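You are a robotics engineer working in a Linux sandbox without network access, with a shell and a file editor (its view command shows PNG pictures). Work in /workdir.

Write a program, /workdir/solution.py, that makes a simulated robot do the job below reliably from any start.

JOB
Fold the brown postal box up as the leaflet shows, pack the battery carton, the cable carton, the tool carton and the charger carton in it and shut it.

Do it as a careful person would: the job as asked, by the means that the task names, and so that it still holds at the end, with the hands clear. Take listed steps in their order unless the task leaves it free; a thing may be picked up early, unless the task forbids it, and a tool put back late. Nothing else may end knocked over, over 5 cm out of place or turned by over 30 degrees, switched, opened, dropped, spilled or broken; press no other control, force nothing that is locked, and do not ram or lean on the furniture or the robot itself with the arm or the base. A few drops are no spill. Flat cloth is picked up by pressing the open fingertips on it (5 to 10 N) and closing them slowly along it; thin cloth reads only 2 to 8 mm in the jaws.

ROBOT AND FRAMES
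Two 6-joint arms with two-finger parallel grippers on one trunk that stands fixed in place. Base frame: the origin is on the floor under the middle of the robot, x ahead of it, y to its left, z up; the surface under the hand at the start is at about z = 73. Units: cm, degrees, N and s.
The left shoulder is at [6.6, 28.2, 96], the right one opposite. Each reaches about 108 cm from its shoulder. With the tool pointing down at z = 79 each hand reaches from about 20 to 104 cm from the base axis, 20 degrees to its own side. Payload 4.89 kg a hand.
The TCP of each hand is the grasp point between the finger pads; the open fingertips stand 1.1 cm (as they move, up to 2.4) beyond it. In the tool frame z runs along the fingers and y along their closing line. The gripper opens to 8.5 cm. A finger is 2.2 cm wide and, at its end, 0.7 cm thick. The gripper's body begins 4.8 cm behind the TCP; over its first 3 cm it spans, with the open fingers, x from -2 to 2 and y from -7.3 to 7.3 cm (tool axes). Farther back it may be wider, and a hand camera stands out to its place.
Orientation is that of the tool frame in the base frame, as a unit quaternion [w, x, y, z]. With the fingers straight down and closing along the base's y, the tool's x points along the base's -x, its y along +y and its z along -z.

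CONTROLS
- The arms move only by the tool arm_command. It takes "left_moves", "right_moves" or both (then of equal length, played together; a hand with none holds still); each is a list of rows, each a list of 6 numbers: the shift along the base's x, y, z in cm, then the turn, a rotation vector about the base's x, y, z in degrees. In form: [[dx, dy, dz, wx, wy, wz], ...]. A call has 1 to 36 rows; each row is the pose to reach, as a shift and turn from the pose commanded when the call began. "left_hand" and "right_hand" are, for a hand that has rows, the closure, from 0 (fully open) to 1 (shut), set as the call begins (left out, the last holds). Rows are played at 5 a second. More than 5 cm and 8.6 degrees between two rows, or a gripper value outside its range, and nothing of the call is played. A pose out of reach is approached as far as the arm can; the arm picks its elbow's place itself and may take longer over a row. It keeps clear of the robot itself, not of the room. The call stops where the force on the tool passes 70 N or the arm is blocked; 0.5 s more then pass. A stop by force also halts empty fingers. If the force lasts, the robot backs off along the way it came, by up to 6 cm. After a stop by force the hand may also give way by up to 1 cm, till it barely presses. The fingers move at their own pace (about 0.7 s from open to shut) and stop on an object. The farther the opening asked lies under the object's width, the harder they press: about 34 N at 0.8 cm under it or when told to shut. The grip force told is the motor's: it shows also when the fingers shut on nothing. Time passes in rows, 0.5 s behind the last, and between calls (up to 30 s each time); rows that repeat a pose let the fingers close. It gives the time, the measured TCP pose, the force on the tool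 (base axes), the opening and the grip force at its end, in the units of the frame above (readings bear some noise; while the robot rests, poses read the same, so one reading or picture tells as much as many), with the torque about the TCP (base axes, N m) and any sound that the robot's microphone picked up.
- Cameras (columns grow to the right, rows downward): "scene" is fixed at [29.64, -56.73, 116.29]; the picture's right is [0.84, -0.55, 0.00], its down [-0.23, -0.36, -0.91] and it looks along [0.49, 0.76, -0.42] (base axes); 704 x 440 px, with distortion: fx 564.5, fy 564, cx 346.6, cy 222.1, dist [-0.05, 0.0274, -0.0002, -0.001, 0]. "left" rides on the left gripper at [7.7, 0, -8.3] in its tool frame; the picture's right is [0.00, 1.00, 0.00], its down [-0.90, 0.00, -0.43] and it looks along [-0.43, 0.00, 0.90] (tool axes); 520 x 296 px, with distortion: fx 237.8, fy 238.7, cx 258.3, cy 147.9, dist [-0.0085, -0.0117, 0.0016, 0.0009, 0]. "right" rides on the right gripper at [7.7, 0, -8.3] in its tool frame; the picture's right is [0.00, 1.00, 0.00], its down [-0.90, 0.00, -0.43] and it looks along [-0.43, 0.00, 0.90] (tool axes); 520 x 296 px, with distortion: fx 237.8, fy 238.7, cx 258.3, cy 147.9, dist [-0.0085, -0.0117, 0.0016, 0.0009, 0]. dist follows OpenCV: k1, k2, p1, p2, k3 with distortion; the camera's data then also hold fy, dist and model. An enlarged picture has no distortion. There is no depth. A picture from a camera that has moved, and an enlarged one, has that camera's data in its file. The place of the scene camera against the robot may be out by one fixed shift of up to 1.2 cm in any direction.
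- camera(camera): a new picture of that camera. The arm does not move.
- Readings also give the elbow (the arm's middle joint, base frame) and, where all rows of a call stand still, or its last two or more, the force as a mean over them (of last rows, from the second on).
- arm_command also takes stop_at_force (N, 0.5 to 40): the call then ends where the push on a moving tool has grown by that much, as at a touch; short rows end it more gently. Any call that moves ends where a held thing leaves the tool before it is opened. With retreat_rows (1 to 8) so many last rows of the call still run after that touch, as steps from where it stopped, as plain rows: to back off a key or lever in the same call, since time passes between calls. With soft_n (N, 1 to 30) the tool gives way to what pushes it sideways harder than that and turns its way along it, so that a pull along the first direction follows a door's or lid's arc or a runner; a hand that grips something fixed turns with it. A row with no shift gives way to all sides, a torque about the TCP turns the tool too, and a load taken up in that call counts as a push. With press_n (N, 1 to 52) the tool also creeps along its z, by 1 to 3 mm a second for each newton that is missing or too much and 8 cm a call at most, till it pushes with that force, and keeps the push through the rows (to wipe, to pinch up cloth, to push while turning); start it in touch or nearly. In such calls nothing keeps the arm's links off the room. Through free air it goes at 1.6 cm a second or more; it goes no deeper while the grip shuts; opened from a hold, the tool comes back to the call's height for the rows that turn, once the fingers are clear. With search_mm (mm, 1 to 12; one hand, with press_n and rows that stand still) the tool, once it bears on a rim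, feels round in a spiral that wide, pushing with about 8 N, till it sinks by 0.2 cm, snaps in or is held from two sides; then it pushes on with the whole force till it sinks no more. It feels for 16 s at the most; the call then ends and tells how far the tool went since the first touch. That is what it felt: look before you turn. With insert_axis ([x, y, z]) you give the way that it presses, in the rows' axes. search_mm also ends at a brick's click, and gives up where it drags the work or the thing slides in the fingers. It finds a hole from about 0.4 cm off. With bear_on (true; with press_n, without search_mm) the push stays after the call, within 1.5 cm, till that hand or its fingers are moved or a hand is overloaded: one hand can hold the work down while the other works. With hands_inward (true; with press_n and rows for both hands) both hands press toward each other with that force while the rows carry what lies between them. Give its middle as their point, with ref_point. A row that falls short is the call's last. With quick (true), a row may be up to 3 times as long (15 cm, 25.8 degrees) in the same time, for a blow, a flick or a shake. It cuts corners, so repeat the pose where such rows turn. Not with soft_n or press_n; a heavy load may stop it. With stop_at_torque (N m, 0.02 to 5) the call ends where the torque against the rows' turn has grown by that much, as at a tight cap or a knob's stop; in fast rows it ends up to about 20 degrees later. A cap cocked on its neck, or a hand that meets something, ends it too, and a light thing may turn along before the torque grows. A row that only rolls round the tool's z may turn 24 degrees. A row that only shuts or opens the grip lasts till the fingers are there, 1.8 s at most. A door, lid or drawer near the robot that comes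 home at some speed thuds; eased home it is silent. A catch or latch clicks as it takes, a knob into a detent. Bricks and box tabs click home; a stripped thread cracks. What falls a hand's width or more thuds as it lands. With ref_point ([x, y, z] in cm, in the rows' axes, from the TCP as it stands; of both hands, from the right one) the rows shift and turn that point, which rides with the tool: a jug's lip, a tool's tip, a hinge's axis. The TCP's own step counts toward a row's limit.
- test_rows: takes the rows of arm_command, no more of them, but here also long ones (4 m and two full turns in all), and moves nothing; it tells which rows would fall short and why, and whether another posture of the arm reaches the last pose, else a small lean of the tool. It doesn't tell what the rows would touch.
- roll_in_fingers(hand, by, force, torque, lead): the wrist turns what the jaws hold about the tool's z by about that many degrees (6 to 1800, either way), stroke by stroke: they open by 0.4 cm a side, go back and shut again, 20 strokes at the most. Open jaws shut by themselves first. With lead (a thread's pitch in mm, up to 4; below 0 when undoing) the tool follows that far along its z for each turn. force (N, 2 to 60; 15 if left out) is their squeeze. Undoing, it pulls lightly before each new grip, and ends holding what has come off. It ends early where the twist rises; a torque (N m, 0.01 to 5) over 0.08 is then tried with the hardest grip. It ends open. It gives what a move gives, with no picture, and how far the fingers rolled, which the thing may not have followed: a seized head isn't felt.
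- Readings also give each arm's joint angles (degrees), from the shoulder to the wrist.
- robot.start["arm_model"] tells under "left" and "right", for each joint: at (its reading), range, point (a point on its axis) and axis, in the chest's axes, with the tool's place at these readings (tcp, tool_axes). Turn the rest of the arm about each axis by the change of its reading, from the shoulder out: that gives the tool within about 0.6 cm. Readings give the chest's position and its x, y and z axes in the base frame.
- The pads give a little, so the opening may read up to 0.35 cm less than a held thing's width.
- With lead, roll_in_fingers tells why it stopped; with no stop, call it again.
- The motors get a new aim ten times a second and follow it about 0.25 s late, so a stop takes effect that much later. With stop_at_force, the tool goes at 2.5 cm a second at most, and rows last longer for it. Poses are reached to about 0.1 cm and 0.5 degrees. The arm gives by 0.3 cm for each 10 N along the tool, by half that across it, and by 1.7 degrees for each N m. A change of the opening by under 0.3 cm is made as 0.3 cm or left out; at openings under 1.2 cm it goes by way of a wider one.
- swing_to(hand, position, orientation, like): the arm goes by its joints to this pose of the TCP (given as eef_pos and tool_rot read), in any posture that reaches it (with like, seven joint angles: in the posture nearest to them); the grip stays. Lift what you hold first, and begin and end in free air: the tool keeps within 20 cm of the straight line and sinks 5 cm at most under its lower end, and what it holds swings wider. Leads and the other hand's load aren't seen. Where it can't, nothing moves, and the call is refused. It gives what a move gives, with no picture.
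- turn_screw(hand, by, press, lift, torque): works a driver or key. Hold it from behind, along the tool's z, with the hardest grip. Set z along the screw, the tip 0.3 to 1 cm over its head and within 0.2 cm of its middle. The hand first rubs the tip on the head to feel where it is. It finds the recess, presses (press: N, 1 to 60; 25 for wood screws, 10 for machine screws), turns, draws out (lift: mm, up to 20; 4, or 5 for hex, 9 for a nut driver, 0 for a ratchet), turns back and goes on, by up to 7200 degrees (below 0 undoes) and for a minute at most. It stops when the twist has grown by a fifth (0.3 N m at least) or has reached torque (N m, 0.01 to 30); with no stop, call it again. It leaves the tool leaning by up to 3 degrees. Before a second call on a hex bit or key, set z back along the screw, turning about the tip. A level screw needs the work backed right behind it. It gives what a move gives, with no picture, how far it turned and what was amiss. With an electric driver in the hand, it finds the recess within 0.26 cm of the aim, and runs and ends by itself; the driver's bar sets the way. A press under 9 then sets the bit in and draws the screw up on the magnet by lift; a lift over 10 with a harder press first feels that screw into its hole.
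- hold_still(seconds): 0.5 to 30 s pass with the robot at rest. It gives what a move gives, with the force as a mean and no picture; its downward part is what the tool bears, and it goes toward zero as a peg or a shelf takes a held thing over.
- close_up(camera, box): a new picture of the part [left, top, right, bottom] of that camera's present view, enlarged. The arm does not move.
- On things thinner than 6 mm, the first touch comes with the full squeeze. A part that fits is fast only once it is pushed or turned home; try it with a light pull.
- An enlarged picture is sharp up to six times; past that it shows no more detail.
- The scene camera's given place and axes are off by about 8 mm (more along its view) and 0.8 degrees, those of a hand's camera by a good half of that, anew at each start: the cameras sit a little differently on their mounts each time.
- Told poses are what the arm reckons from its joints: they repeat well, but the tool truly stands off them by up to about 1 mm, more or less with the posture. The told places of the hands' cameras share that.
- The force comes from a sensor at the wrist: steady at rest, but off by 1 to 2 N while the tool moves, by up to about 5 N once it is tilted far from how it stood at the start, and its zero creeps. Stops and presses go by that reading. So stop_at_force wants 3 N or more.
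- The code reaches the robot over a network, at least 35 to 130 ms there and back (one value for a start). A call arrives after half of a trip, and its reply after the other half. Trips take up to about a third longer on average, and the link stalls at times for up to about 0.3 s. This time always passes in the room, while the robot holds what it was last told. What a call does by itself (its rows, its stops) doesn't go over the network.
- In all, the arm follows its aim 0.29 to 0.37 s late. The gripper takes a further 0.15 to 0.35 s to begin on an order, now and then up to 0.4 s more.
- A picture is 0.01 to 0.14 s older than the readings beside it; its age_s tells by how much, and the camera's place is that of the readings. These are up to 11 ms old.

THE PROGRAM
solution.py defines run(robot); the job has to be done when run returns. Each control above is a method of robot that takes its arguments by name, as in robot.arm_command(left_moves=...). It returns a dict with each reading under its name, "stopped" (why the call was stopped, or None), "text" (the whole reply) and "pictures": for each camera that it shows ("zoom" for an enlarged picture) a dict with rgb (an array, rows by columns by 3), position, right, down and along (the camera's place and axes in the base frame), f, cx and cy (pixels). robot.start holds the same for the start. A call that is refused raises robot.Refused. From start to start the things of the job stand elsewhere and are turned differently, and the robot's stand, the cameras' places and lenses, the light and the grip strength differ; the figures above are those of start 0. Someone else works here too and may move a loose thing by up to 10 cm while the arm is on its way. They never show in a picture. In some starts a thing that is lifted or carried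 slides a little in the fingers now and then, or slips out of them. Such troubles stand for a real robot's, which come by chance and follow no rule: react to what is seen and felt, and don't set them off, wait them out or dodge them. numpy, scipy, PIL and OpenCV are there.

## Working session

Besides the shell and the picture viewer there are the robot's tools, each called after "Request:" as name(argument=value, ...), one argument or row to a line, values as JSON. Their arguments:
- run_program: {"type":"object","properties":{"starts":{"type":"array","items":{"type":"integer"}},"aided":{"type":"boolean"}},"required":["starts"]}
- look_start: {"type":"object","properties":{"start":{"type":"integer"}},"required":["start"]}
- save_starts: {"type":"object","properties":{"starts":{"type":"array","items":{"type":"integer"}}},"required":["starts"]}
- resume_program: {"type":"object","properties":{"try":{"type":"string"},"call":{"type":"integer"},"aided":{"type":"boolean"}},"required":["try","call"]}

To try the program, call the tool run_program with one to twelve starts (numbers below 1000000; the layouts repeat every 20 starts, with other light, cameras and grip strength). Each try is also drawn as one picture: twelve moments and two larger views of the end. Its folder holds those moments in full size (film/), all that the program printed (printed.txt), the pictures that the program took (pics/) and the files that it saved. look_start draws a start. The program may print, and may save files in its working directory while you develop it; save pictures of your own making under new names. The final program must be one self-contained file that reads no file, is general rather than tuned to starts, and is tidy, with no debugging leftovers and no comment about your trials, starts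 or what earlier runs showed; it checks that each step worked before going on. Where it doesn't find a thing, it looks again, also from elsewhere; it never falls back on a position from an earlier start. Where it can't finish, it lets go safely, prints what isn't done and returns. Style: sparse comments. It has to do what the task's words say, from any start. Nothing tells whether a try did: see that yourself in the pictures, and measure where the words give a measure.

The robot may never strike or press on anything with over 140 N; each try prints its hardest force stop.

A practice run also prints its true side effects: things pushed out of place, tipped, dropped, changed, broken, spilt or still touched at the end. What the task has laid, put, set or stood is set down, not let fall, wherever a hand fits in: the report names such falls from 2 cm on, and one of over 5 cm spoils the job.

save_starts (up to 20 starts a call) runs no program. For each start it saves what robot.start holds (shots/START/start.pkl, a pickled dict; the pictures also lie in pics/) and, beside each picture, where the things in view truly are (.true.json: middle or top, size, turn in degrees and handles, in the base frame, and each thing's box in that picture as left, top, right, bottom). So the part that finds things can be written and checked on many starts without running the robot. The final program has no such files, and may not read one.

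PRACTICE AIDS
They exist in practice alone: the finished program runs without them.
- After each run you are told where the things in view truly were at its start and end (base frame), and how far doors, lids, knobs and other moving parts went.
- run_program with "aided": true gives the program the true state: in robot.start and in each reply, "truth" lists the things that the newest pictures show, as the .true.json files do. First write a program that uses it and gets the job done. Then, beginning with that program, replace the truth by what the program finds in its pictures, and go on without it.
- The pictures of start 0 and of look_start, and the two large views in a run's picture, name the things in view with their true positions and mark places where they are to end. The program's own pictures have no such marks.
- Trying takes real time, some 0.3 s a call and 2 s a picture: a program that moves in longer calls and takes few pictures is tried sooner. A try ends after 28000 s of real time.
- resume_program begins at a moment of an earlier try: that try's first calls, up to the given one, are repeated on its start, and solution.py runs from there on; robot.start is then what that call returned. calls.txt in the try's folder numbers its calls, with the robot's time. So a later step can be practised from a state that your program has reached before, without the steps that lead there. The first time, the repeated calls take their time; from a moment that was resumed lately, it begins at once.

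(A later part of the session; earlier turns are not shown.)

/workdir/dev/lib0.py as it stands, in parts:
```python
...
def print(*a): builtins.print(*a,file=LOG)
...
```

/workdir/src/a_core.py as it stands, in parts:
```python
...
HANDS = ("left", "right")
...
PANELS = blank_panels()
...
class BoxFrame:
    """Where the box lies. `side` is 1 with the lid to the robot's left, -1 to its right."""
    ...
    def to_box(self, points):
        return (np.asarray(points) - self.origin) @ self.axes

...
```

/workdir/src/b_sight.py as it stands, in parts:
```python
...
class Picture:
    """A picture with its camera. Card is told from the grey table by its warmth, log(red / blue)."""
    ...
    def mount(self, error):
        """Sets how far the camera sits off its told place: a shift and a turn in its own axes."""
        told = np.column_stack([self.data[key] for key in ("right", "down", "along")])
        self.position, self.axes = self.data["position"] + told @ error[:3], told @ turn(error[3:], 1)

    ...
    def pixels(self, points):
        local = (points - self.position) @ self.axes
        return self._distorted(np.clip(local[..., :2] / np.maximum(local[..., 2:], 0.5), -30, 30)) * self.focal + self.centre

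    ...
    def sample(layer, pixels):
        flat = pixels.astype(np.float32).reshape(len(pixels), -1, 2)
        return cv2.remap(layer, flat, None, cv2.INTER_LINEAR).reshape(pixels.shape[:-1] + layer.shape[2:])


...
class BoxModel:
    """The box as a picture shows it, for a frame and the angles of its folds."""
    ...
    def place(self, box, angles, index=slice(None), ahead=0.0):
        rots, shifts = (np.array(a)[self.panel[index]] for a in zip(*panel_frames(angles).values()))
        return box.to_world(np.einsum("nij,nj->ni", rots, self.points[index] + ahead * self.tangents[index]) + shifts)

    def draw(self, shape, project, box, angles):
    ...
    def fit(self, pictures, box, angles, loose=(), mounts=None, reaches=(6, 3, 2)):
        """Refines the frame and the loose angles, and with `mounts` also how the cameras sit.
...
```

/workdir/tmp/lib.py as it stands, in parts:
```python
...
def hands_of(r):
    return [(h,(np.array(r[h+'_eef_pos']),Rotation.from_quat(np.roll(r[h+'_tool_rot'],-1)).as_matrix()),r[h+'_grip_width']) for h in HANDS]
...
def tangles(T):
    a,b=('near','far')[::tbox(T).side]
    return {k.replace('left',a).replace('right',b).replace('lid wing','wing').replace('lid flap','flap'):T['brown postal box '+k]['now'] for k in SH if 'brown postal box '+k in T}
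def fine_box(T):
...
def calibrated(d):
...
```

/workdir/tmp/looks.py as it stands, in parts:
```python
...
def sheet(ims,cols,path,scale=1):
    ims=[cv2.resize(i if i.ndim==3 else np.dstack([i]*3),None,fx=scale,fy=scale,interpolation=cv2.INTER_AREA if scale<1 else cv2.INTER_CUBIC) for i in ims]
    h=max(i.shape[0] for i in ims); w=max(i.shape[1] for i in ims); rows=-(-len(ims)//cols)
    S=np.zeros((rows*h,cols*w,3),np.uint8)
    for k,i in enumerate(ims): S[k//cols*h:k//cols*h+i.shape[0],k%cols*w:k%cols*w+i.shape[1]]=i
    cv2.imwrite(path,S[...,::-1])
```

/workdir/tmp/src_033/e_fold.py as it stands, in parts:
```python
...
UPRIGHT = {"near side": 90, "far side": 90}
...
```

```bash
cd /workdir && cat src/g_lid.py dev/aid.py dev/eyes_true.py dev/t15.py dev/t16.py dev/t18.py tmp/lib.py
```

```text
LID = Crease("lid", {"back wall": 90})
WINGS_FREE, WINGS_IN, WALLS_FREE = 11.2, 7.95, 9.4


def corner_pose(side, opening, outer, radius=11.3, width=4.5):
    """One fingertip on the lid, which is `opening` degrees ajar, the other beside a wing at |u| = outer."""
    out, rearward = (15, 0) if side > 0 else (30, 20)
    along, normal = LID.along(30), -LID.normal(30)
    wrist = unit([side * sin(out) / cos(out), sin(rearward) / cos(rearward), 1])
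    inward = wrist * (normal @ wrist) - normal
    across = unit(np.cross(wrist, inward))
    dip = sin(35) / np.linalg.norm(inward)
    closing = dip * unit(inward) + np.sqrt(1 - dip ** 2) * across * np.sign(across[0] * side)
    flank = np.cross(closing, wrist)
    on_lid = np.outer([-1.1, 1.1], flank) - wrist * fingertip_reach(width) - closing * width / 2
    on_wing = on_lid + closing * width
    touch = on_lid[np.argmin(on_lid @ normal)]
    spot = (LID.outside(30, radius) + along * ((touch - on_wing.mean(0)) @ along)
            + U * (touch[0] + side * (outer - (side * on_wing[:, 0]).min())))
    follow = turn(U, min(60 - opening, 25))
    return (LID.origin + turn(U, 60 - opening) @ (spot - LID.origin) - follow @ touch,
            follow @ tool_axes(-wrist, -np.sign(flank[0]) * flank))


def tuck_pose(opening, deeper=0.0):
    axes = leaning(-V, 40)
    corners = tip_corners() @ axes.T
    flap = Crease("flap", {"back wall": 88, "lid": 92 - opening})
    return flap.outside(104, 1.9) + 2 * U + deeper * V - corners[corners[:, 1].argmax()] * [0, 1, 1], axes


def lowered(pose, opening, width=4.5):
    """A corner pose carried round the lid's hinge until it holds the lid at this opening."""
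    tips = pose[0] + tip_corners(width) @ pose[1].T - LID.origin
    tips = np.r_[tips, tips - np.outer(tip_corners(0)[:, 1], pose[1][:, 1])]
    tips = tips[np.argsort(abs(tips[:, 0]))[:4]]
    angles = np.degrees(np.arctan2(tips[:, 2] - CARD / 2, -tips[:, 1]))
    tip = tips[angles.argmin()]
    return shifted(pose, turn(U, angles.min() - opening) @ tip - tip - 0.1 * Z)


class Closer(Folder):
    """Steps 7 to 9 of the leaflet. The wings are left springy: their rub on the sides holds the lid shut."""

    def crease_lid(self):
        self.hold(self.front, 16.5, 25, 45)
        self.look(self.rear, 29)
        for name in ("near wing", "far wing"):
            self.raise_panel(self.rear, name, WING, 21.5, 24, 102, 2, 42)
        self.let_go(self.front)
        self.hold(self.front, 21, 20, 45)
        self.look(self.rear, 34)
        self.raise_panel(self.rear, "flap", FLAP, 0, 0, 172, 40, 95)
        self.let_go(self.front)

    def raise_back(self):
        hand, crease = self.rear, Crease("back wall")
        pinch = tips_at(0, 27.9, 2.0, leaning(-V, 12))

        def at(a):
            return crease.origin + turn(U, a) @ (pinch[0] - crease.origin + a / 150 * V), turn(U, a) @ pinch[1]

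        self.take_side()
        self.slide_to(BoxFrame(*self.box.to_world(-1.0 * U)[:2], self.box.yaw, self.box.side))
        self.travel({hand: shifted(pinch, -3 * pinch[1][:, 2])}, {hand: 3.0})
        self.move({hand: [pinch]})
        if not 0.12 < self.grip(hand, 0) < 0.7:
            raise Failed("the flap is not between the fingers")
        self.move({hand: [at(a) for a in steps(0, 42, 5)]}, rest=10)
        self.log("lifted")
        self.move({hand: [at(a) for a in steps(42, 18, 5)]})
        self.grip(hand, 3)
        self.move({hand: [shifted(at(18), -3.5 * at(18)[1][:, 2])]})
        self.log("rest")
        axes = leaning(V, 20, V)
        arc = ([push_pose(crease, BACK, -4 * U, axes, a, 2.0) for a in steps(8, 90, 7)]
               + [push_pose(LID, BACK - 4.9, -4 * U, axes, a, 2.0) for a in steps(6, 32, 7)])
        self.travel({hand: shifted(arc[0], 2 * V)}, {hand: 0})
        self.move({hand: arc}, step=2.5, rest=30)
        self.log("lid bent")
        self.leave_side()
        self.log("left side")

    def wings_in(self):
        near, far = self.rear, self.front

        def both(stages, step):
            self.move({hand: [corner_pose(side, *stage) for stage in stages] for hand, side in ((near, -1), (far, 1))},
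                      step=step)

        ready = {hand: corner_pose(side, 63, WINGS_FREE, 12.6) for hand, side in ((near, -1), (far, 1))}
        self.move({far: [tips_at(-3, -11, 17, ready[far][1]), tips_at(8, -8, 21, ready[far][1])]})
        self.travel({far: shifted(ready[far], 3.5 * V + Z)}, {far: 4.5}, 23)
        self.log("behind")
        self.move({far: [ready[far]]}, step=1.2)
        self.log("taken")
        self.move({near: [shifted(self.aim(near), 3.5 * V)]}, step=1.2)
        self.log("handed over")
        self.move({near: [shifted(ready[near], 4 * V)]}, {near: 4.5})
        self.move({near: [ready[near]]}, step=1.2)
        self.log("both")
        both([(59, WINGS_FREE, 12.2)], 0.4)
        self.log("swept")
        both([(58, WINGS_IN)], 0.4)
        self.log("squeezed")
        for o in (50, 40, 30, 24):
            both([(o + 4, WINGS_IN), (o, WINGS_IN)], 0.8)
            self.log(f"open {o}")
        both([(24, WALLS_FREE)], 0.4)
        self.log("wings free")
        self.move({far: [shifted(self.aim(far), -5 * self.aim(far)[1][:, 2])]})
        self.angles.update({"back wall": 88, "lid": 68, "near wing": 88, "far wing": 88})
        self.look(far, -16, ["lid", "flap"], 24)

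    def shut_lid(self):
        near, far = self.rear, self.front
        corner, top = self.aim(near), tips_at(2, -5.5, 5.1, leaning(-V, 30))
        self.travel({far: tuck_pose(22, -2.5)}, {far: 0}, 15)
        self.move({near: [lowered(corner, 22)]}, step=0.4)
        for o in (22, 17, 13):
            self.move({near: [lowered(corner, o)], far: [tuck_pose(o)]}, step=0.4)
            self.log(f"tuck {o}")
        self.move({near: [lowered(corner, 11)], far: [tuck_pose(12.5)]}, step=0.4)
        self.log("tucked")
        self.move({far: [shifted(tuck_pose(12.5), 2 * Z - 2 * V), shifted(top, 5 * Z - 4 * V), shifted(top, 4.5 * Z)]})
        self.move({far: [top]}, step=0.4, stop_at_force=10)
        self.log("down")
        self.move({near: [shifted(self.aim(near), 5 * Z)]}, step=1)
        self.step_aside(near)
        self.move({far: [top]}, rest=20)
        self.move({far: [shifted(top, 5 * Z)]}, step=0.8)
        self.angles.update(dict.fromkeys(["back wall", "lid", "flap"], 90))
        self.look(far, -14, ["lid"], 30)

import builtins, pickle, time
LOG=open("log.txt","w",buffering=1)
def dbg(*a): builtins.print(*a,file=LOG)
np.set_printoptions(precision=2,suppress=True,linewidth=200)
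SH={'left side':'Ls','right side':'Rs','left front ear':'LFe','right front ear':'RFe','left back ear':'LBe','right back ear':'RBe','front wall':'F','wall top':'T','inner wall':'I','back wall':'B','lid':'Lid','left lid wing':'Lw','right lid wing':'Rw','lid flap':'Fl'}
class Spy:
    def __init__(s,robot):
        s._r=robot; s.start=robot.start; s.Refused=robot.Refused; s.n=0; s.T={}; s.last=robot.start; s.note(robot.start); s.prev={}; s.rec=[]; s.sounds=[]
        global SPY; SPY=s
    def note(s,r):
        t=r.get('truth',[]); t=t.get('things',[]) if isinstance(t,dict) else t
        for x in t: s.T[x['name']]=x; x['n']=s.n
    def __getattr__(s,name):
        def f(**kw):
            r=getattr(s._r,name)(**kw); s.n+=1; s.note(r)
            if 'left_eef_pos' in r: s.last=r
            if name=='arm_command': s.sounds+=[f'#{s.n} '+l[:110] for l in r['text'].split('\n') if not l.startswith(('left','right','chest','clock','stops so'))]
            with open('rec.pkl','ab') as fh: pickle.dump((s.n,name,kw,{k:v for k,v in r.items() if k!='pictures'}),fh) if type(s._r).__name__!='Fake' else 0
            return r
        return f
    def state(s,tag=''):
        b=s.T.get('brown postal box')
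        a={v:round(s.T['brown postal box '+k]['now']) for k,v in SH.items() if 'brown postal box '+k in s.T}
        ch=' '.join(f'{k}={v}' for k,v in a.items() if abs(v-s.prev.get(k,0))>0)
        s.prev.update({k:v for k,v in a.items() if abs(v-s.prev.get(k,0))>0})
        L=s.last
        dbg(f"#{s.n} t={L['clock']:.0f} {tag}:",('[%.1f %.1f %.0f]'%(*b['centre'][:2],b['yaw'])+(' tilt%d'%b['tilt'] if b['tilt'] else '') if b else ''),ch,*[h[0].upper()+'(%.0f %.0f %.0f|%.1f)'%(*L[h+'_ft_force'],L[h+'_grip_width']) for h in HANDS],*s.sounds); s.sounds=[]
    def box(s):
        b=s.T['brown postal box']; c=np.array(b['centre'][:2]); yaw=b['yaw']
        side=1 if abs(yaw)<90 else -1
        names={'left':'near','right':'far'}
        ang={}; piv={}
        for k in SH:
            t=s.T.get('brown postal box '+k)
            if t is None: continue
            n=k.replace('left','near').replace('right','far').replace('lid wing','wing').replace('lid flap','flap')
            ang[n]=t['now']
            if t['n']==b['n'] and not k.startswith(('left','right')) or t['n']==b['n'] and k.endswith('side'): piv[n]=t['pivot']
        fr=panel_frames(ang)
        piv={n:p for n,p in piv.items() if np.linalg.norm((turn(Z,yaw)@(fr[n][0]@PANELS[n].crease+fr[n][1]))[:2]+c-p[:2])<.4}
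        A=np.array([[0,0]]+[(fr[n][0]@PANELS[n].crease+fr[n][1])[:2] for n in piv]); Bm=np.array([c]+[piv[n][:2] for n in piv])
        r=least_squares(lambda p:np.r_[(A@turn(Z,p[2])[:2,:2].T+p[:2]-Bm).ravel(),(p[2]-yaw)*.1],[*c,yaw]).x
        return BoxFrame(r[0],r[1],(r[2]+90)%180-90,side)
Bench.log=lambda self,tag='': SPY.state(tag)

def setup(robot):
    robot=Spy(robot); arms=Arms(robot); pickle.dump(robot.start,open('start.pkl','wb'))
    if 'AIMS' in globals() and robot.start['clock']>1: arms.aim={h:(np.array(p),np.array(q)) for h,(p,q) in AIMS.items()}
    if 'brown postal box' not in robot.T or robot.start['clock']>1: robot.camera(camera='scene')
    return robot,arms
def true_goal(robot,f,gap=5.5):
    far=max(f.box.to_world(p.outline)[:,0].max() for p in PANELS.values())
    L=robot.T.get('postal box leaflet',dict(centre=[far+1+9.65,0],yaw=-90)); yaw=L['yaw']+90; y=f.box.to_world([0,7,0])[1]-7*f.box.side
    return BoxFrame(L['centre'][0]-9.65-13.55-gap-(y-L['centre'][1])*sin(yaw),y,yaw,f.box.side)

def run(robot):
    try: main(robot)
    except Exception:
        import traceback; dbg(traceback.format_exc()[-700:]); SPY.state('crash')
class TrueEyes:
    def __init__(s,robot): s.r=robot
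    def keep(s,kind,hand,**k):
        r=s.r.camera(camera=hand)
        if type(s.r._r).__name__!='Fake':
            with open('looks.pkl','ab') as fh: pickle.dump(dict(kind=kind,hand=hand,reply=r,n=s.r.n,T=dict(s.r.T),**k),fh)
            return r['pictures'][hand]
    def box(s,hand,box,angles,loose):
        s.keep('box',hand,box=(*box.origin[:2],box.yaw,box.side),angles=dict(angles),loose=list(loose))
        def true(n):
            n=n.replace('wing','lid wing').replace('flap','lid flap'); a,b=('left','right')[::box.side]
            return s.r.T['brown postal box '+n.replace('near',a).replace('far',b)]['now']
        if type(s.r._r).__name__=='Fake': return box,{n:90 for n in loose}
        return s.r.box(),{n:true(n) for n in loose}
    def carton(s,c,hand=None):
        if hand: s.keep('carton',hand,name=c.name)
        t=s.r.T[c.name+' carton']; return np.array(t['centre']),turn(Z,t['yaw'])@V
def survey(robot,arms,eyes):
    arms.move({h:[at_height(arms.aim[h],112),view_pose(h,np.array([60,27*s,73]),55)] for h,s in zip(HANDS,(1,-1))},rest=2)
    for h in HANDS: eyes.keep('survey',h)
    c=robot.box().to_world([0,7,0])
    for a,z in ((70,42),(0,34),(-70,38)):
        arms.move({h:[view_pose(h,c+[0,19*s,0],z,turn(Z,a)@-U)] for h,s in zip(HANDS,(1,-1))},rest=2)
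        for h in HANDS: eyes.keep('survey',h)
class TrueEyes:
    def __init__(s,robot): s.r=robot
    def keep(s,kind,hand,**k):
        r=s.r.camera(camera=hand)
        if type(s.r._r).__name__!='Fake':
            with open('looks.pkl','ab') as fh: pickle.dump(dict(kind=kind,hand=hand,reply=r,n=s.r.n,T=dict(s.r.T),**k),fh)
    def box(s,hand,box,angles,loose):
        s.keep('box',hand,box=(*box.origin[:2],box.yaw,box.side),angles=dict(angles),loose=list(loose))
        def true(n):
            n=n.replace('wing','lid wing').replace('flap','lid flap'); a,b=('left','right')[::box.side]
            return s.r.T['brown postal box '+n.replace('near',a).replace('far',b)]['now']
        if type(s.r._r).__name__=='Fake': return box,{n:90 for n in loose}
        return s.r.box(),{n:true(n) for n in loose}
    def carton(s,c,hand=None):
        if hand: s.keep('carton',hand,name=c.name)
        t=s.r.T[c.name+' carton']; return np.array(t['centre']),turn(Z,t['yaw'])@V
def survey(robot,arms,eyes):
    arms.move({h:[at_height(arms.aim[h],112),view_pose(h,np.array([60,27*s,73]),55)] for h,s in zip(HANDS,(1,-1))},rest=2)
    for h in HANDS: eyes.keep('survey',h)
    c=robot.box().to_world([0,7,0])
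    for a,z in ((70,42),(0,34),(-70,38)):
        arms.move({h:[view_pose(h,c+[0,19*s,0],z,turn(Z,a)@-U)] for h,s in zip(HANDS,(1,-1))},rest=2)
        for h in HANDS: eyes.keep('survey',h)
def main(robot):
    robot,arms=setup(robot); eyes=TrueEyes(robot); survey(robot,arms,eyes)
    f=Closer(arms,eyes,robot.box())
    if type(robot._r).__name__=='Fake': arms.clicks=2; arms.width=lambda h:.3; f.force=lambda h:0*Z; P=f.pry; f.pry=lambda *a:[P(*a)]
    f.raise_side(f.front,'near side')
    f.move_box(true_goal(robot,f))
    f.raise_side(f.nearer_hand([17,0,0]),'far side')
    f.fold_ears(f.front,'front'); f.fold_ears(f.rear,'back')
    f.roll_front()
    for c in CARTONS: pack(f,c)
    f.step_aside(f.rear); f.look(f.front,0)
    b=f.box; o=b.to_world([0,-b.origin[1]*b.side-12,0])
    f.move_box(BoxFrame(o[0],o[1],b.yaw,b.side))
    f.crease_lid(); f.raise_back(); f.shut_lid()
    robot.hold_still(seconds=10); f.log('later')
def main(robot):
    robot,arms=setup(robot); eyes=TrueEyes(robot)
    f=Closer(arms,eyes,robot.box())
    f.angles.update(dict.fromkeys([*UPRIGHT,"near front ear","far front ear","near back ear","far back ear","front wall","wall top","inner wall"],90)); f.angles.update({'near wing':50,'far wing':50})
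    f.raise_panel(f.rear, "flap", FLAP, 0, 0, 172, 40, 95)
    f.let_go(f.front)
    f.raise_back(); f.wings_in(); f.shut_lid()
    robot.hold_still(seconds=20); f.log('later')
def main(robot):
    robot,arms=setup(robot); eyes=TrueEyes(robot)
    arms.move({h:[at_height(arms.aim[h],112),view_pose(h,np.array([60,27*s,73]),55)] for h,s in zip(HANDS,(1,-1))},rest=2)
    P=[Picture(eyes.keep('survey',h),h,[(k,arms.pose(k),arms.width(k)) for k in HANDS]) for h in HANDS]
    c=BoxModel().search(P,BoxFrame(62,0,0,1),{},36,range(-60,61,4),(1,-1)).to_world([0,7,0])
    for a,z in ((70,42),(0,34),(-70,38)):
        arms.move({h:[view_pose(h,c+[0,19*s,0],z,turn(Z,a)@-U)] for h,s in zip(HANDS,(1,-1))},rest=2)
        for h in HANDS: eyes.keep('survey',h)
        robot.state('view')
import glob,json,pickle,sys,time
from looks import *
for f in sorted(glob.glob('/workdir/src/[a-y]*.py')): exec(compile(open(f).read(),f,'exec'))
def shot(n):
    st=pickle.load(open(f'/workdir/shots/{n}/start.pkl','rb')); T={}
    for f in glob.glob(f'/workdir/shots/{n}/pics/*.true.json'):
        t=json.load(open(f)); t=t['things'] if isinstance(t,dict) else t
        T.update({x['name']:x for x in t})
    return st,T
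def tbox(T):
    b=T['brown postal box']; return BoxFrame(*b['centre'][:2],(b['yaw']+90)%180-90,1 if abs(b['yaw'])<90 else -1)
def hands_of(r):
    return [(h,(np.array(r[h+'_eef_pos']),Rotation.from_quat(np.roll(r[h+'_tool_rot'],-1)).as_matrix()),r[h+'_grip_width']) for h in HANDS]
def run_looks(d):
    from rec import load
    R={n:r for n,_,_,r in load(d) if 'left_eef_pos' in r}; L=looks(d)
    for l in L:
        l['r']=R[max(n for n in R if n<l['n'])]; l['P']=Picture(l['pic'],l['hand'],hands_of(l['r']))
    return L
SH=['left side','right side','left front ear','right front ear','left back ear','right back ear','front wall','wall top','inner wall','back wall','lid','left lid wing','right lid wing','lid flap']
def tangles(T):
    a,b=('near','far')[::tbox(T).side]
    return {k.replace('left',a).replace('right',b).replace('lid wing','wing').replace('lid flap','flap'):T['brown postal box '+k]['now'] for k in SH if 'brown postal box '+k in T}
def fine_box(T):
    b=T['brown postal box']; f=tbox(T); fr=panel_frames(tangles(T)); A=[[0,0]]; B=[b['centre'][:2]]; a,c=('near','far')[::f.side]
    for k in SH:
        t=T.get('brown postal box '+k); n=k.replace('left',a).replace('right',c).replace('lid flap','flap')
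        if t and (t['n']==b['n'] or b['n']<14) and 'ear' not in k and 'wing' not in k:
            p=fr[n][0]@PANELS[n].crease+fr[n][1]
            if np.linalg.norm(f.to_world(p)[:2]-t['pivot'][:2])<.4: A.append(p[:2]); B.append(t['pivot'][:2])
    A=np.c_[A,np.zeros(len(A))]
    r=least_squares(lambda p:np.r_[(BoxFrame(*p,f.side).to_world(A)[:,:2]-B).ravel(),(p[2]-f.yaw)*.1],[*f.origin[:2],f.yaw]).x
    return BoxFrame(*r,f.side)
SURVEYS=sorted(d.split('/')[-1] for d in glob.glob('/workdir/runs/029_*')+glob.glob('/workdir/runs/034_*'))
def calibrated(d):
    import os
    L=run_looks(d); f=f'/workdir/runs/{d}/cal.pkl'
    if not os.path.exists(f):
        M=BoxModel(); P=[l['P'] for l in L[:8]]; mounts={h:np.zeros(6) for h in HANDS}
        b=M.fit(P,M.search(P[:2],BoxFrame(62,0,0,1),{},36,range(-60,61,4),(1,-1)),{},(),mounts,(10,6,3,2))[0]
        pickle.dump((mounts,(*b.origin[:2],b.yaw,b.side)),open(f,'wb'))
    mounts,b=pickle.load(open(f,'rb'))
    for l in L: l['P'].mount(mounts[l['hand']])
    return L,BoxFrame(*b),mounts
```

```bash
cd /workdir && cat tmp/looks.py tmp/rec.py dev/fake.py dev/aims.py && ls runs/029_start10 runs/033_start10 runs/034_start21 shots shots/0
```

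```text
import pickle,numpy as np,cv2
np.set_printoptions(precision=2,suppress=True,linewidth=200)
def looks(d):
    out=[]
    with open(f'/workdir/runs/{d}/looks.pkl','rb') as f:
        while True:
            try: out.append(pickle.load(f))
            except EOFError: break
    for l in out: l['pic']=list(l['reply']['pictures'].values())[0]
    return out
def sheet(ims,cols,path,scale=1):
    ims=[cv2.resize(i if i.ndim==3 else np.dstack([i]*3),None,fx=scale,fy=scale,interpolation=cv2.INTER_AREA if scale<1 else cv2.INTER_CUBIC) for i in ims]
    h=max(i.shape[0] for i in ims); w=max(i.shape[1] for i in ims); rows=-(-len(ims)//cols)
    S=np.zeros((rows*h,cols*w,3),np.uint8)
    for k,i in enumerate(ims): S[k//cols*h:k//cols*h+i.shape[0],k%cols*w:k%cols*w+i.shape[1]]=i
    cv2.imwrite(path,S[...,::-1])
import pickle,numpy as np
np.set_printoptions(precision=2,suppress=True,linewidth=200)
def load(d):
    out=[]
    with open(f'/workdir/runs/{d}/rec.pkl','rb') as f:
        while True:
            try: out.append(pickle.load(f))
            except EOFError: break
    return out
"""kinematic dry run: clearance between hands/arms, table and leaflet; joint ranges"""
import sys,pickle,json,numpy as np,importlib.util,os
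from scipy.spatial.transform import Rotation as Rot
from scipy.spatial import cKDTree
def boxpts(c,h,R=np.eye(3),s=.6):
    g=[np.linspace(-a,a,max(2,int(2*a/s)+2)) for a in h]
    P=np.stack(np.meshgrid(*g),-1).reshape(-1,3); P=P[(np.abs(np.abs(P)-h)<1e-6).any(1)]
    return P@R.T+c
def link(a,b,hx,r):
    a=np.array([0,*a]);b=np.array([0,*b]);d=b-a;L=np.linalg.norm(d);d/=L
    return boxpts((a+b)/2,np.array([hx,r,L/2+r*.8]),np.column_stack([[1,0,0],np.cross(d,[1,0,0]),d]))
_c={}
def hand(w):
    w=round(w,1)
    if w in _c: return _c[w]
    tip=np.sqrt(5.75**2-(w/2-.57)**2)-3.32; yf=w/2+.75; zf=tip-4.45
    th=np.arctan2(yf-1.32,zf+7.75)-np.arctan2(3.7,4.4)
    dy,dz=3.15*np.cos(th)-.41*np.sin(th),-3.15*np.sin(th)-.41*np.cos(th)
    H=[boxpts([0,w/2+.35,tip-1.875],np.array([1.1,.35,1.875])),link((w/2+.95,tip-.9),(w/2+2.6,tip-5.1),.9,.35),link((w/2+2.55,tip-5.1),(3.06+dy,-8.35+dz),1.35,.55),link((yf,zf),(1.32,-7.75),1.95,.6)]
    H=np.vstack(H); H=np.vstack([H,H*[1,-1,1]])
    a=np.linspace(0,6.28,40)
    cyl=np.array([[r*np.cos(t),r*np.sin(t),z] for z,r in [(z,3.3) for z in np.arange(-6.3,-9,-.7)]+[(z,4.1) for z in np.arange(-9,-30.5,-.7)] for t in a])
    _c[w]=np.vstack([H,cyl,boxpts([8.1,0,-10],np.array([2.1,2.2,1.8])),boxpts([5,0,-11.5],np.array([1.5,1,.8])),boxpts([-4.5,0,-10.3],np.array([1.1,1.7,2.4]))]); return _c[w]
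def fk(m,q):
    R=np.eye(3);t=np.zeros(3);pts=[];axs=[]
    for p,a,d in zip(m['point'],m['axis'],np.array(q)-m['at']):
        p=np.array(p);a=np.array(a); pts.append(R@p+t); axs.append(R@a)
        Q=Rot.from_rotvec(np.radians(d)*a).as_matrix(); t=t+R@(p-Q@p); R=R@Q
    o=np.array([0,0,96.])
    return R@m['tcp']+t+o,R@np.array(m['tool_axes']).T,np.array(pts)+o,np.array(axs)
def ik(m,q,p,R):
    q=np.array(q,float)
    for i in range(20):
        t,Q,pts,axs=fk(m,q); e=np.r_[p-t,30*Rot.from_matrix(R@Q.T).as_rotvec()]
        if np.linalg.norm(e)<.02: break
        J=np.vstack([np.cross(axs,t-pts).T,30*axs.T]); q+=np.degrees(np.linalg.solve(J.T@J+.5*np.eye(7),J.T@e)); q[3]=max(q[3],3)
    return q,np.linalg.norm(e),pts
class Fake:
    class Refused(Exception): pass
    def __init__(s,n,leaf=None):
        s.start=pickle.load(open(f'/workdir/shots/{n}/start.pkl','rb')); T={}
        for c in ('scene','left','right'):
            for t in json.load(open(f'/workdir/shots/{n}/pics/000_{c}.true.json'))['things']: T[t['name']]=t
        s.start['truth']=list(T.values()); s.m=s.start['arm_model']; s.q={h:s.m[h]['at'] for h in s.m}
        s.p={h:(np.array(s.start[h+'_eef_pos']),np.diag([-1.,1,-1])) for h in s.m}; s.w={h:8.52 for h in s.m}; s.t=0; s.n=0
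        s.leaf=T['postal box leaflet']['centre'][0]-9.65 if 'postal box leaflet' in T else T['brown postal box']['centre'][0]+18; s.lines=[]
    def reply(s):
        r=dict(s.start); r['clock']=s.t; r['text']=''
        for h in s.m:
            x,y,z,w=Rot.from_matrix(s.p[h][1]).as_quat(); r[h+'_eef_pos']=list(s.p[h][0]); r[h+'_tool_rot']=[w,x,y,z]; r[h+'_grip_width']=s.w[h]; r[h+'_joint angles']=list(s.q[h])
        return r
    def camera(s,**k): return s.reply()
    close_up=hold_still=camera
    def arm_command(s,**k):
        s.n+=1; p0=dict(s.p); N=max(len(k.get(h+'_moves',[])) for h in s.m); assert N<=36
        for h in s.m:
            if h+'_hand' in k: s.w[h]=8.52*(1-k[h+'_hand'])
        hh=lf=aa=99; bad=set()
        for i in range(N):
            C={};A={}
            for h in s.m:
                if h+'_moves' in k:
                    r=np.array(k[h+'_moves'][i]); new=(p0[h][0]+r[:3],Rot.from_rotvec(np.radians(r[3:])).as_matrix()@p0[h][1])
                    assert np.linalg.norm(new[0]-s.p[h][0])<=5 and np.degrees(Rot.from_matrix(new[1]@s.p[h][1].T).magnitude())<=8.6
                    s.p[h]=new
                s.q[h],e,pts=ik(s.m[h],s.q[h],*s.p[h]); rg=np.array(s.m[h]['range'])
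                if e>.1: bad.add(h+' reach')
                for j in (0,1,3,4,5,6):
                    if not rg[j,0]+5<=s.q[h][j]<=rg[j,1]-5: bad.add(f'{h} j{j}')
                C[h]=hand(s.w[h])@s.p[h][1].T+s.p[h][0]
                w3=s.p[h][0]-24.2*s.p[h][1][:,2]
                A[h]=np.vstack([np.linspace(a,b,8) for a,b in ((pts[3],pts[4]),(pts[4],pts[5]),(pts[5],w3))])
                X=C[h][C[h][:,2]<100]
                if len(X): lf=min(lf,((s.leaf+(X[:,2]-73)*.55-X[:,0])*.87).min())
            hh=min(hh,cKDTree(C['left']).query(C['right'][::2],distance_upper_bound=9)[0].min())
            aa=min(aa,cKDTree(A['left']).query(A['right'])[0].min()-10)
        s.t+=N*.2+.7
        if hh<1.5 or lf<1 or aa<3 or bad: print(sys._getframe(4).f_code.co_name,sys._getframe(5).f_code.co_name,sys._getframe(6).f_code.co_name,f'call {s.n} t={s.t:.0f} hands {hh:.1f} arms {aa:.1f} leaflet {lf:.1f}',*bad)
        return s.reply()
if __name__=='__main__':
    os.chdir('/workdir/tmp')
    sp=importlib.util.spec_from_file_location('sol','/workdir/solution.py'); m=importlib.util.module_from_spec(sp); sp.loader.exec_module(m)
    m.Bench.press=lambda s,h,p,n:s.move({h:[p]}); m.GIVE=0.002
    r=Fake(int(sys.argv[1])); m.run(r); print('calls',r.n,'time',r.t)
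"""prints AIMS=... for resuming try argv[1] at call argv[2]"""
import sys,os,re; sys.path.insert(0,'/workdir/tmp')
from rec import *
from scipy.spatial.transform import Rotation as Rot
d,call=sys.argv[1],int(sys.argv[2])
R=load(d); total=len([l for l in open(f'/workdir/runs/{d}/calls.txt') if l[0].isdigit()]); first=total-len(R)
src=open(f'/workdir/runs/{d}/solution.py').read(); m=re.search(r'^AIMS=(\{.*\})$',src,re.M)
if first:
    A={h:(np.array(p),np.array(q)) for h,(p,q) in eval(m.group(1)).items()}
else:
    st=pickle.load(open(f"/workdir/shots/{int(d.split('start')[1])}/start.pkl",'rb')) if not os.path.exists(f'/workdir/runs/{d}/start.pkl') else pickle.load(open(f'/workdir/runs/{d}/start.pkl','rb'))
    A={h:(np.array(st[h+'_eef_pos']),Rot.from_quat(np.roll(st[h+'_tool_rot'],-1)).as_matrix()) for h in ('left','right')}
for n,name,kw,r in R[:call-first]:
    for h in A:
        if name=='arm_command' and h+'_moves' in kw:
            x=np.array(kw[h+'_moves'][-1]); A[h]=(A[h][0]+x[:3],Rot.from_rotvec(np.radians(x[3:])).as_matrix()@A[h][1])
        if name=='arm_command' and (r['stopped'] or np.linalg.norm(r[h+'_ft_force'])<2.5 and np.linalg.norm(r[h+'_eef_pos']-A[h][0])>.3): A[h]=(np.array(r[h+'_eef_pos']),Rot.from_quat(np.roll(r[h+'_tool_rot'],-1)).as_matrix())
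print('AIMS='+repr({h:(p.tolist(),q.tolist()) for h,(p,q) in A.items()}))
runs/029_start10:
cal.pkl
calls.txt
film
film.png
log.txt
looks.pkl
pics
printed.txt
rec.pkl
solution.py
start.pkl

runs/033_start10:
calls.txt
film
film.png
log.txt
looks.pkl
pics
printed.txt
rec.pkl
solution.py
start.pkl

runs/034_start21:
cal.pkl
calls.txt
film
film.png
log.txt
looks.pkl
pics
printed.txt
rec.pkl
solution.py
start.pkl

shots:
0
1
10
11
12
13
14
15
16
17
18
19
2
3
4
5
6
7
8
9

shots/0:
pics
start.pkl
```

View /workdir/start0/pics/000_scene.png

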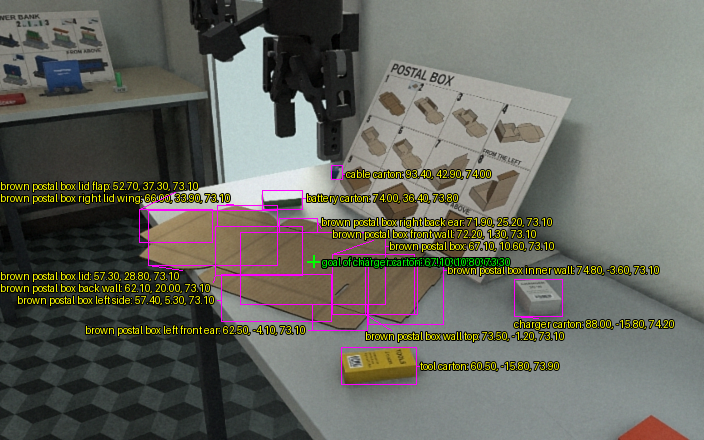

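```bash
cd /workdir/tmp && cat > v1.py <<'E'
from lib import *
L,b,m=calibrated('029_start10')
for i,l in enumerate(L): print(i,l['kind'],l['hand'],l.get('loose'),l.get('name'),l['n'])
sheet([l['pic']['rgb'] for l in L if l['kind']=='box'][:18],3,'a.png',0.95)
E
python3 v1.py
```

```text
0 survey left None None 2
1 survey right None None 3
2 survey left None None 5
3 survey right None None 6
4 survey left None None 8
5 survey right None None 9
6 survey left None None 11
7 survey right None None 12
8 box right [] None 18
9 box right ['near side'] None 27
10 box right [] None 39
11 box right ['far side'] None 50
12 box right ['near side', 'far side'] None 56
13 box right ['near side', 'far side', 'near front ear', 'far front ear'] None 66
14 box left ['near side', 'far side'] None 72
15 box left ['near side', 'far side', 'near back ear', 'far back ear'] None 82
16 box right ['near side', 'far side'] None 88
17 carton left None battery 119
18 carton left None battery 121
19 carton left None battery 125
20 carton left None battery 130
21 carton left None cable 132
22 carton left None cable 134
23 carton left None cable 138
24 carton left None cable 143
25 carton right None tool 145
26 carton right None tool 147
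27 carton right None tool 151
28 carton right None tool 156
29 carton right None charger 158
30 carton right None charger 160
31 carton right None charger 164
32 carton right None charger 169
33 box right [] None 172
34 box left [] None 184
35 box left ['near wing'] None 193
36 box left ['far wing'] None 202
37 box left [] None 208
38 box left ['flap'] None 218
```

View /workdir/tmp/a.png

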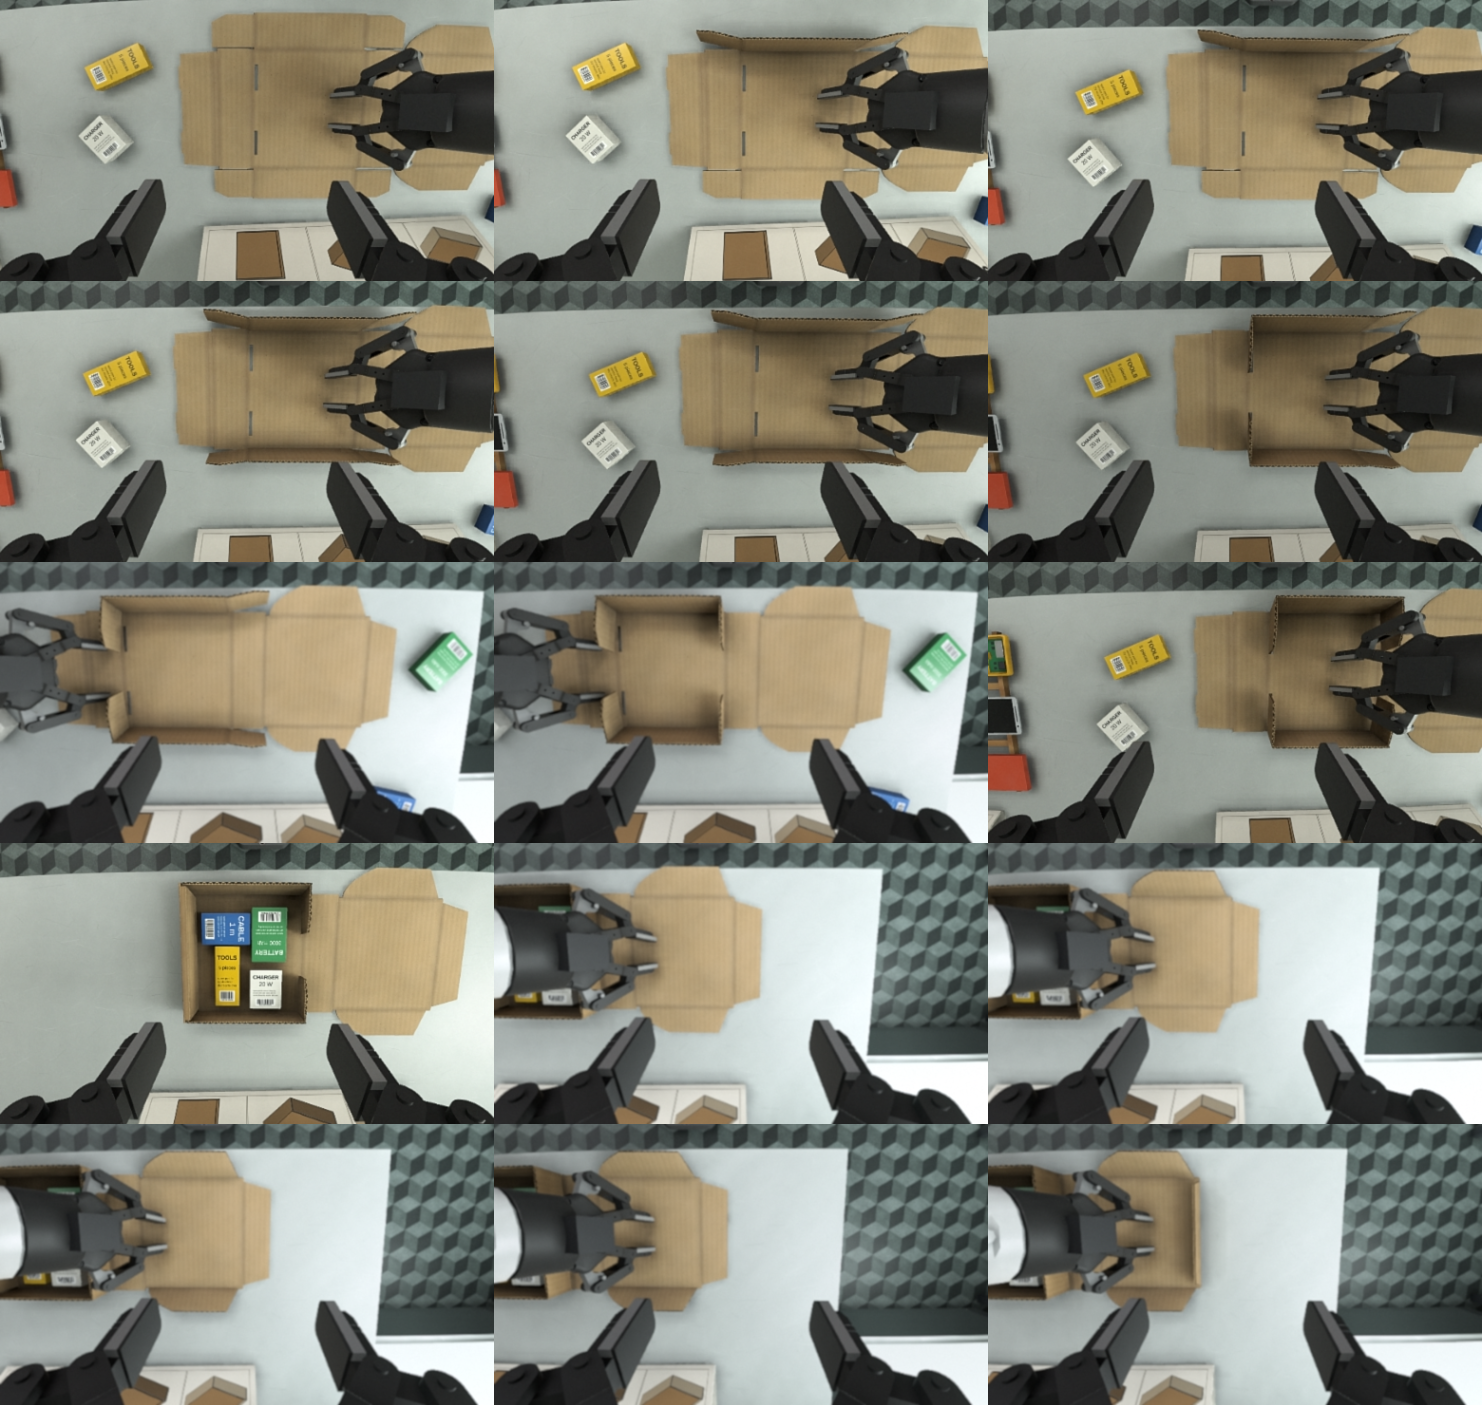

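```bash
cd /workdir/tmp && cat > v2.py <<'E'
from lib import *
M=BoxModel(); NAMES=list(PANELS)
def region(P,b,ang,name,cands):
    return np.array([(M.draw(P.seen.shape,P.pixels,b,{**ang,name:a})*P.card*P.seen).sum() for a in cands])
def energy(P,b,ang,name,cands):
    pn=PANELS[name]; k=NAMES.index(name)
    idx=np.flatnonzero((M.panel==k)&((M.points-pn.crease)@pn.out>1.5)&(abs(M.points[:,0])>13.2 if 'ear' in name else True))
    out=[]
    for a in cands:
        A={**ang,name:a}
        px=P.pixels(M.place(b,A,idx)); n=(P.pixels(M.place(b,A,idx,0.1))-px)@[[0,1],[-1,0]]; n/=np.linalg.norm(n,axis=1,keepdims=True)
        prof=P.sample(P.light,px[:,None]+n[:,None]*np.arange(-2,2.1,1)[:,None])
        s=P.sample(P.seen,px)>.99
        out.append(np.ptp(prof[s].mean(0)) if s.any() else 0)
    return np.array(out)
for d in ['029_start10','029_start2','029_start5','029_start0']:
    L,b,m=calibrated(d); ang={}
    grey={h:np.median([l['P'].grey for l in L[:8] if l['hand']==h],0) for h in HANDS}
    print(d)
    for i,l in enumerate(L):
        if l['kind']!='box': continue
        P=Picture(l['pic'],l['hand'],hands_of(l['r']),grey[l['hand']]); P.mount(m[l['hand']])
        b0=BoxFrame(*l['box']); t0=time.time(); T=tangles(l['T']); tb=fine_box(l['T'])
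        for k in ("front wall","wall top","inner wall"):
            if k in l['angles'] and k not in ang: ang.update(dict.fromkeys([*UPRIGHT,"near front ear","far front ear",k],90))
        txt=''
        for name in l['loose']:
            if name in ang: continue
            c=np.arange(-12,121,3); r=region(P,b0,ang,name,c); e=energy(P,b0,ang,name,c)
            txt+=f' [{name}: true {T[name]:.0f} region {c[r.argmax()]} energy {c[e.argmax()]} ({e.max():.2f} vs {e[abs(c-c[e.argmax()])>15].max():.2f})]'
            ang[name]=c[(e if 'ear' in name else r).argmax()]
        loose=[n for n in l['loose'] if 'ear' not in n]
        b,ang,share=M.fit([P],b0,ang,loose)
        print(i,f'{share:.2f} n={M.debug[0][0][3]}',tb.to_box(b.origin)[:2],f'{b.yaw-tb.yaw:.2f}',{n:(round(ang[n]),round(T[n])) for n in loose},txt,f'{time.time()-t0:.2f}s')
E
python3 v2.py
```

```text
029_start10
8 0.96 n=327 [0.07 0.02] 0.03 {}  0.06s
9 0.88 n=301 [0.08 0.04] 0.14 {}  [near side: true 87 region 90 energy 87 (0.30 vs 0.14)] 0.20s
10 0.89 n=319 [0.08 0.02] 0.15 {}  0.06s
11 0.79 n=265 [0.08 0.04] 0.02 {'far side': (87, 85)}  [far side: true 85 region 87 energy 84 (0.18 vs 0.14)] 0.20s
12 0.79 n=284 [0.1  0.02] -0.06 {'far side': (87, 85)}  0.07s
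13 0.76 n=276 [0.08 0.03] 0.05 {'far side': (81, 80)}  [near front ear: true 89 region 114 energy 96 (0.14 vs 0.13)] [far front ear: true 90 region 111 energy 27 (0.21 vs 0.20)] 0.33s
14 0.77 n=247 [-0.15  0.01] -0.35 {'far side': (78, 80)}  0.07s
15 0.81 n=280 [0.04 0.02] 0.12 {'far side': (80, 79)}  [near back ear: true 89 region 102 energy 93 (0.63 vs 0.12)] [far back ear: true 90 region 96 energy 90 (0.49 vs 0.12)] 0.38s
16 0.79 n=293 [0.04 0.02] 0.06 {'far side': (80, 79)}  0.06s
33 0.96 n=265 [0.08 0.03] -0.04 {}  0.06s
34 0.93 n=282 [0.13 0.1 ] 0.14 {}  0.06sTraceback (most recent call last):
  File "/workdir/tmp/v2.py", line 29, in <module>
    c=np.arange(-12,121,3); r=region(P,b0,ang,name,c); e=energy(P,b0,ang,name,c)
                                                         ~~~~~~^^^^^^^^^^^^^^^^^
  File "/workdir/tmp/v2.py", line 12, in energy
    prof=P.sample(P.light,px[:,None]+n[:,None]*np.arange(-2,2.1,1)[:,None])
  File "/workdir/src/b_sight.py", line 80, in sample
    flat = pixels.astype(np.float32).reshape(len(pixels), -1, 2)
ValueError: cannot reshape array of size 0 into shape (0,newaxis,2)
```

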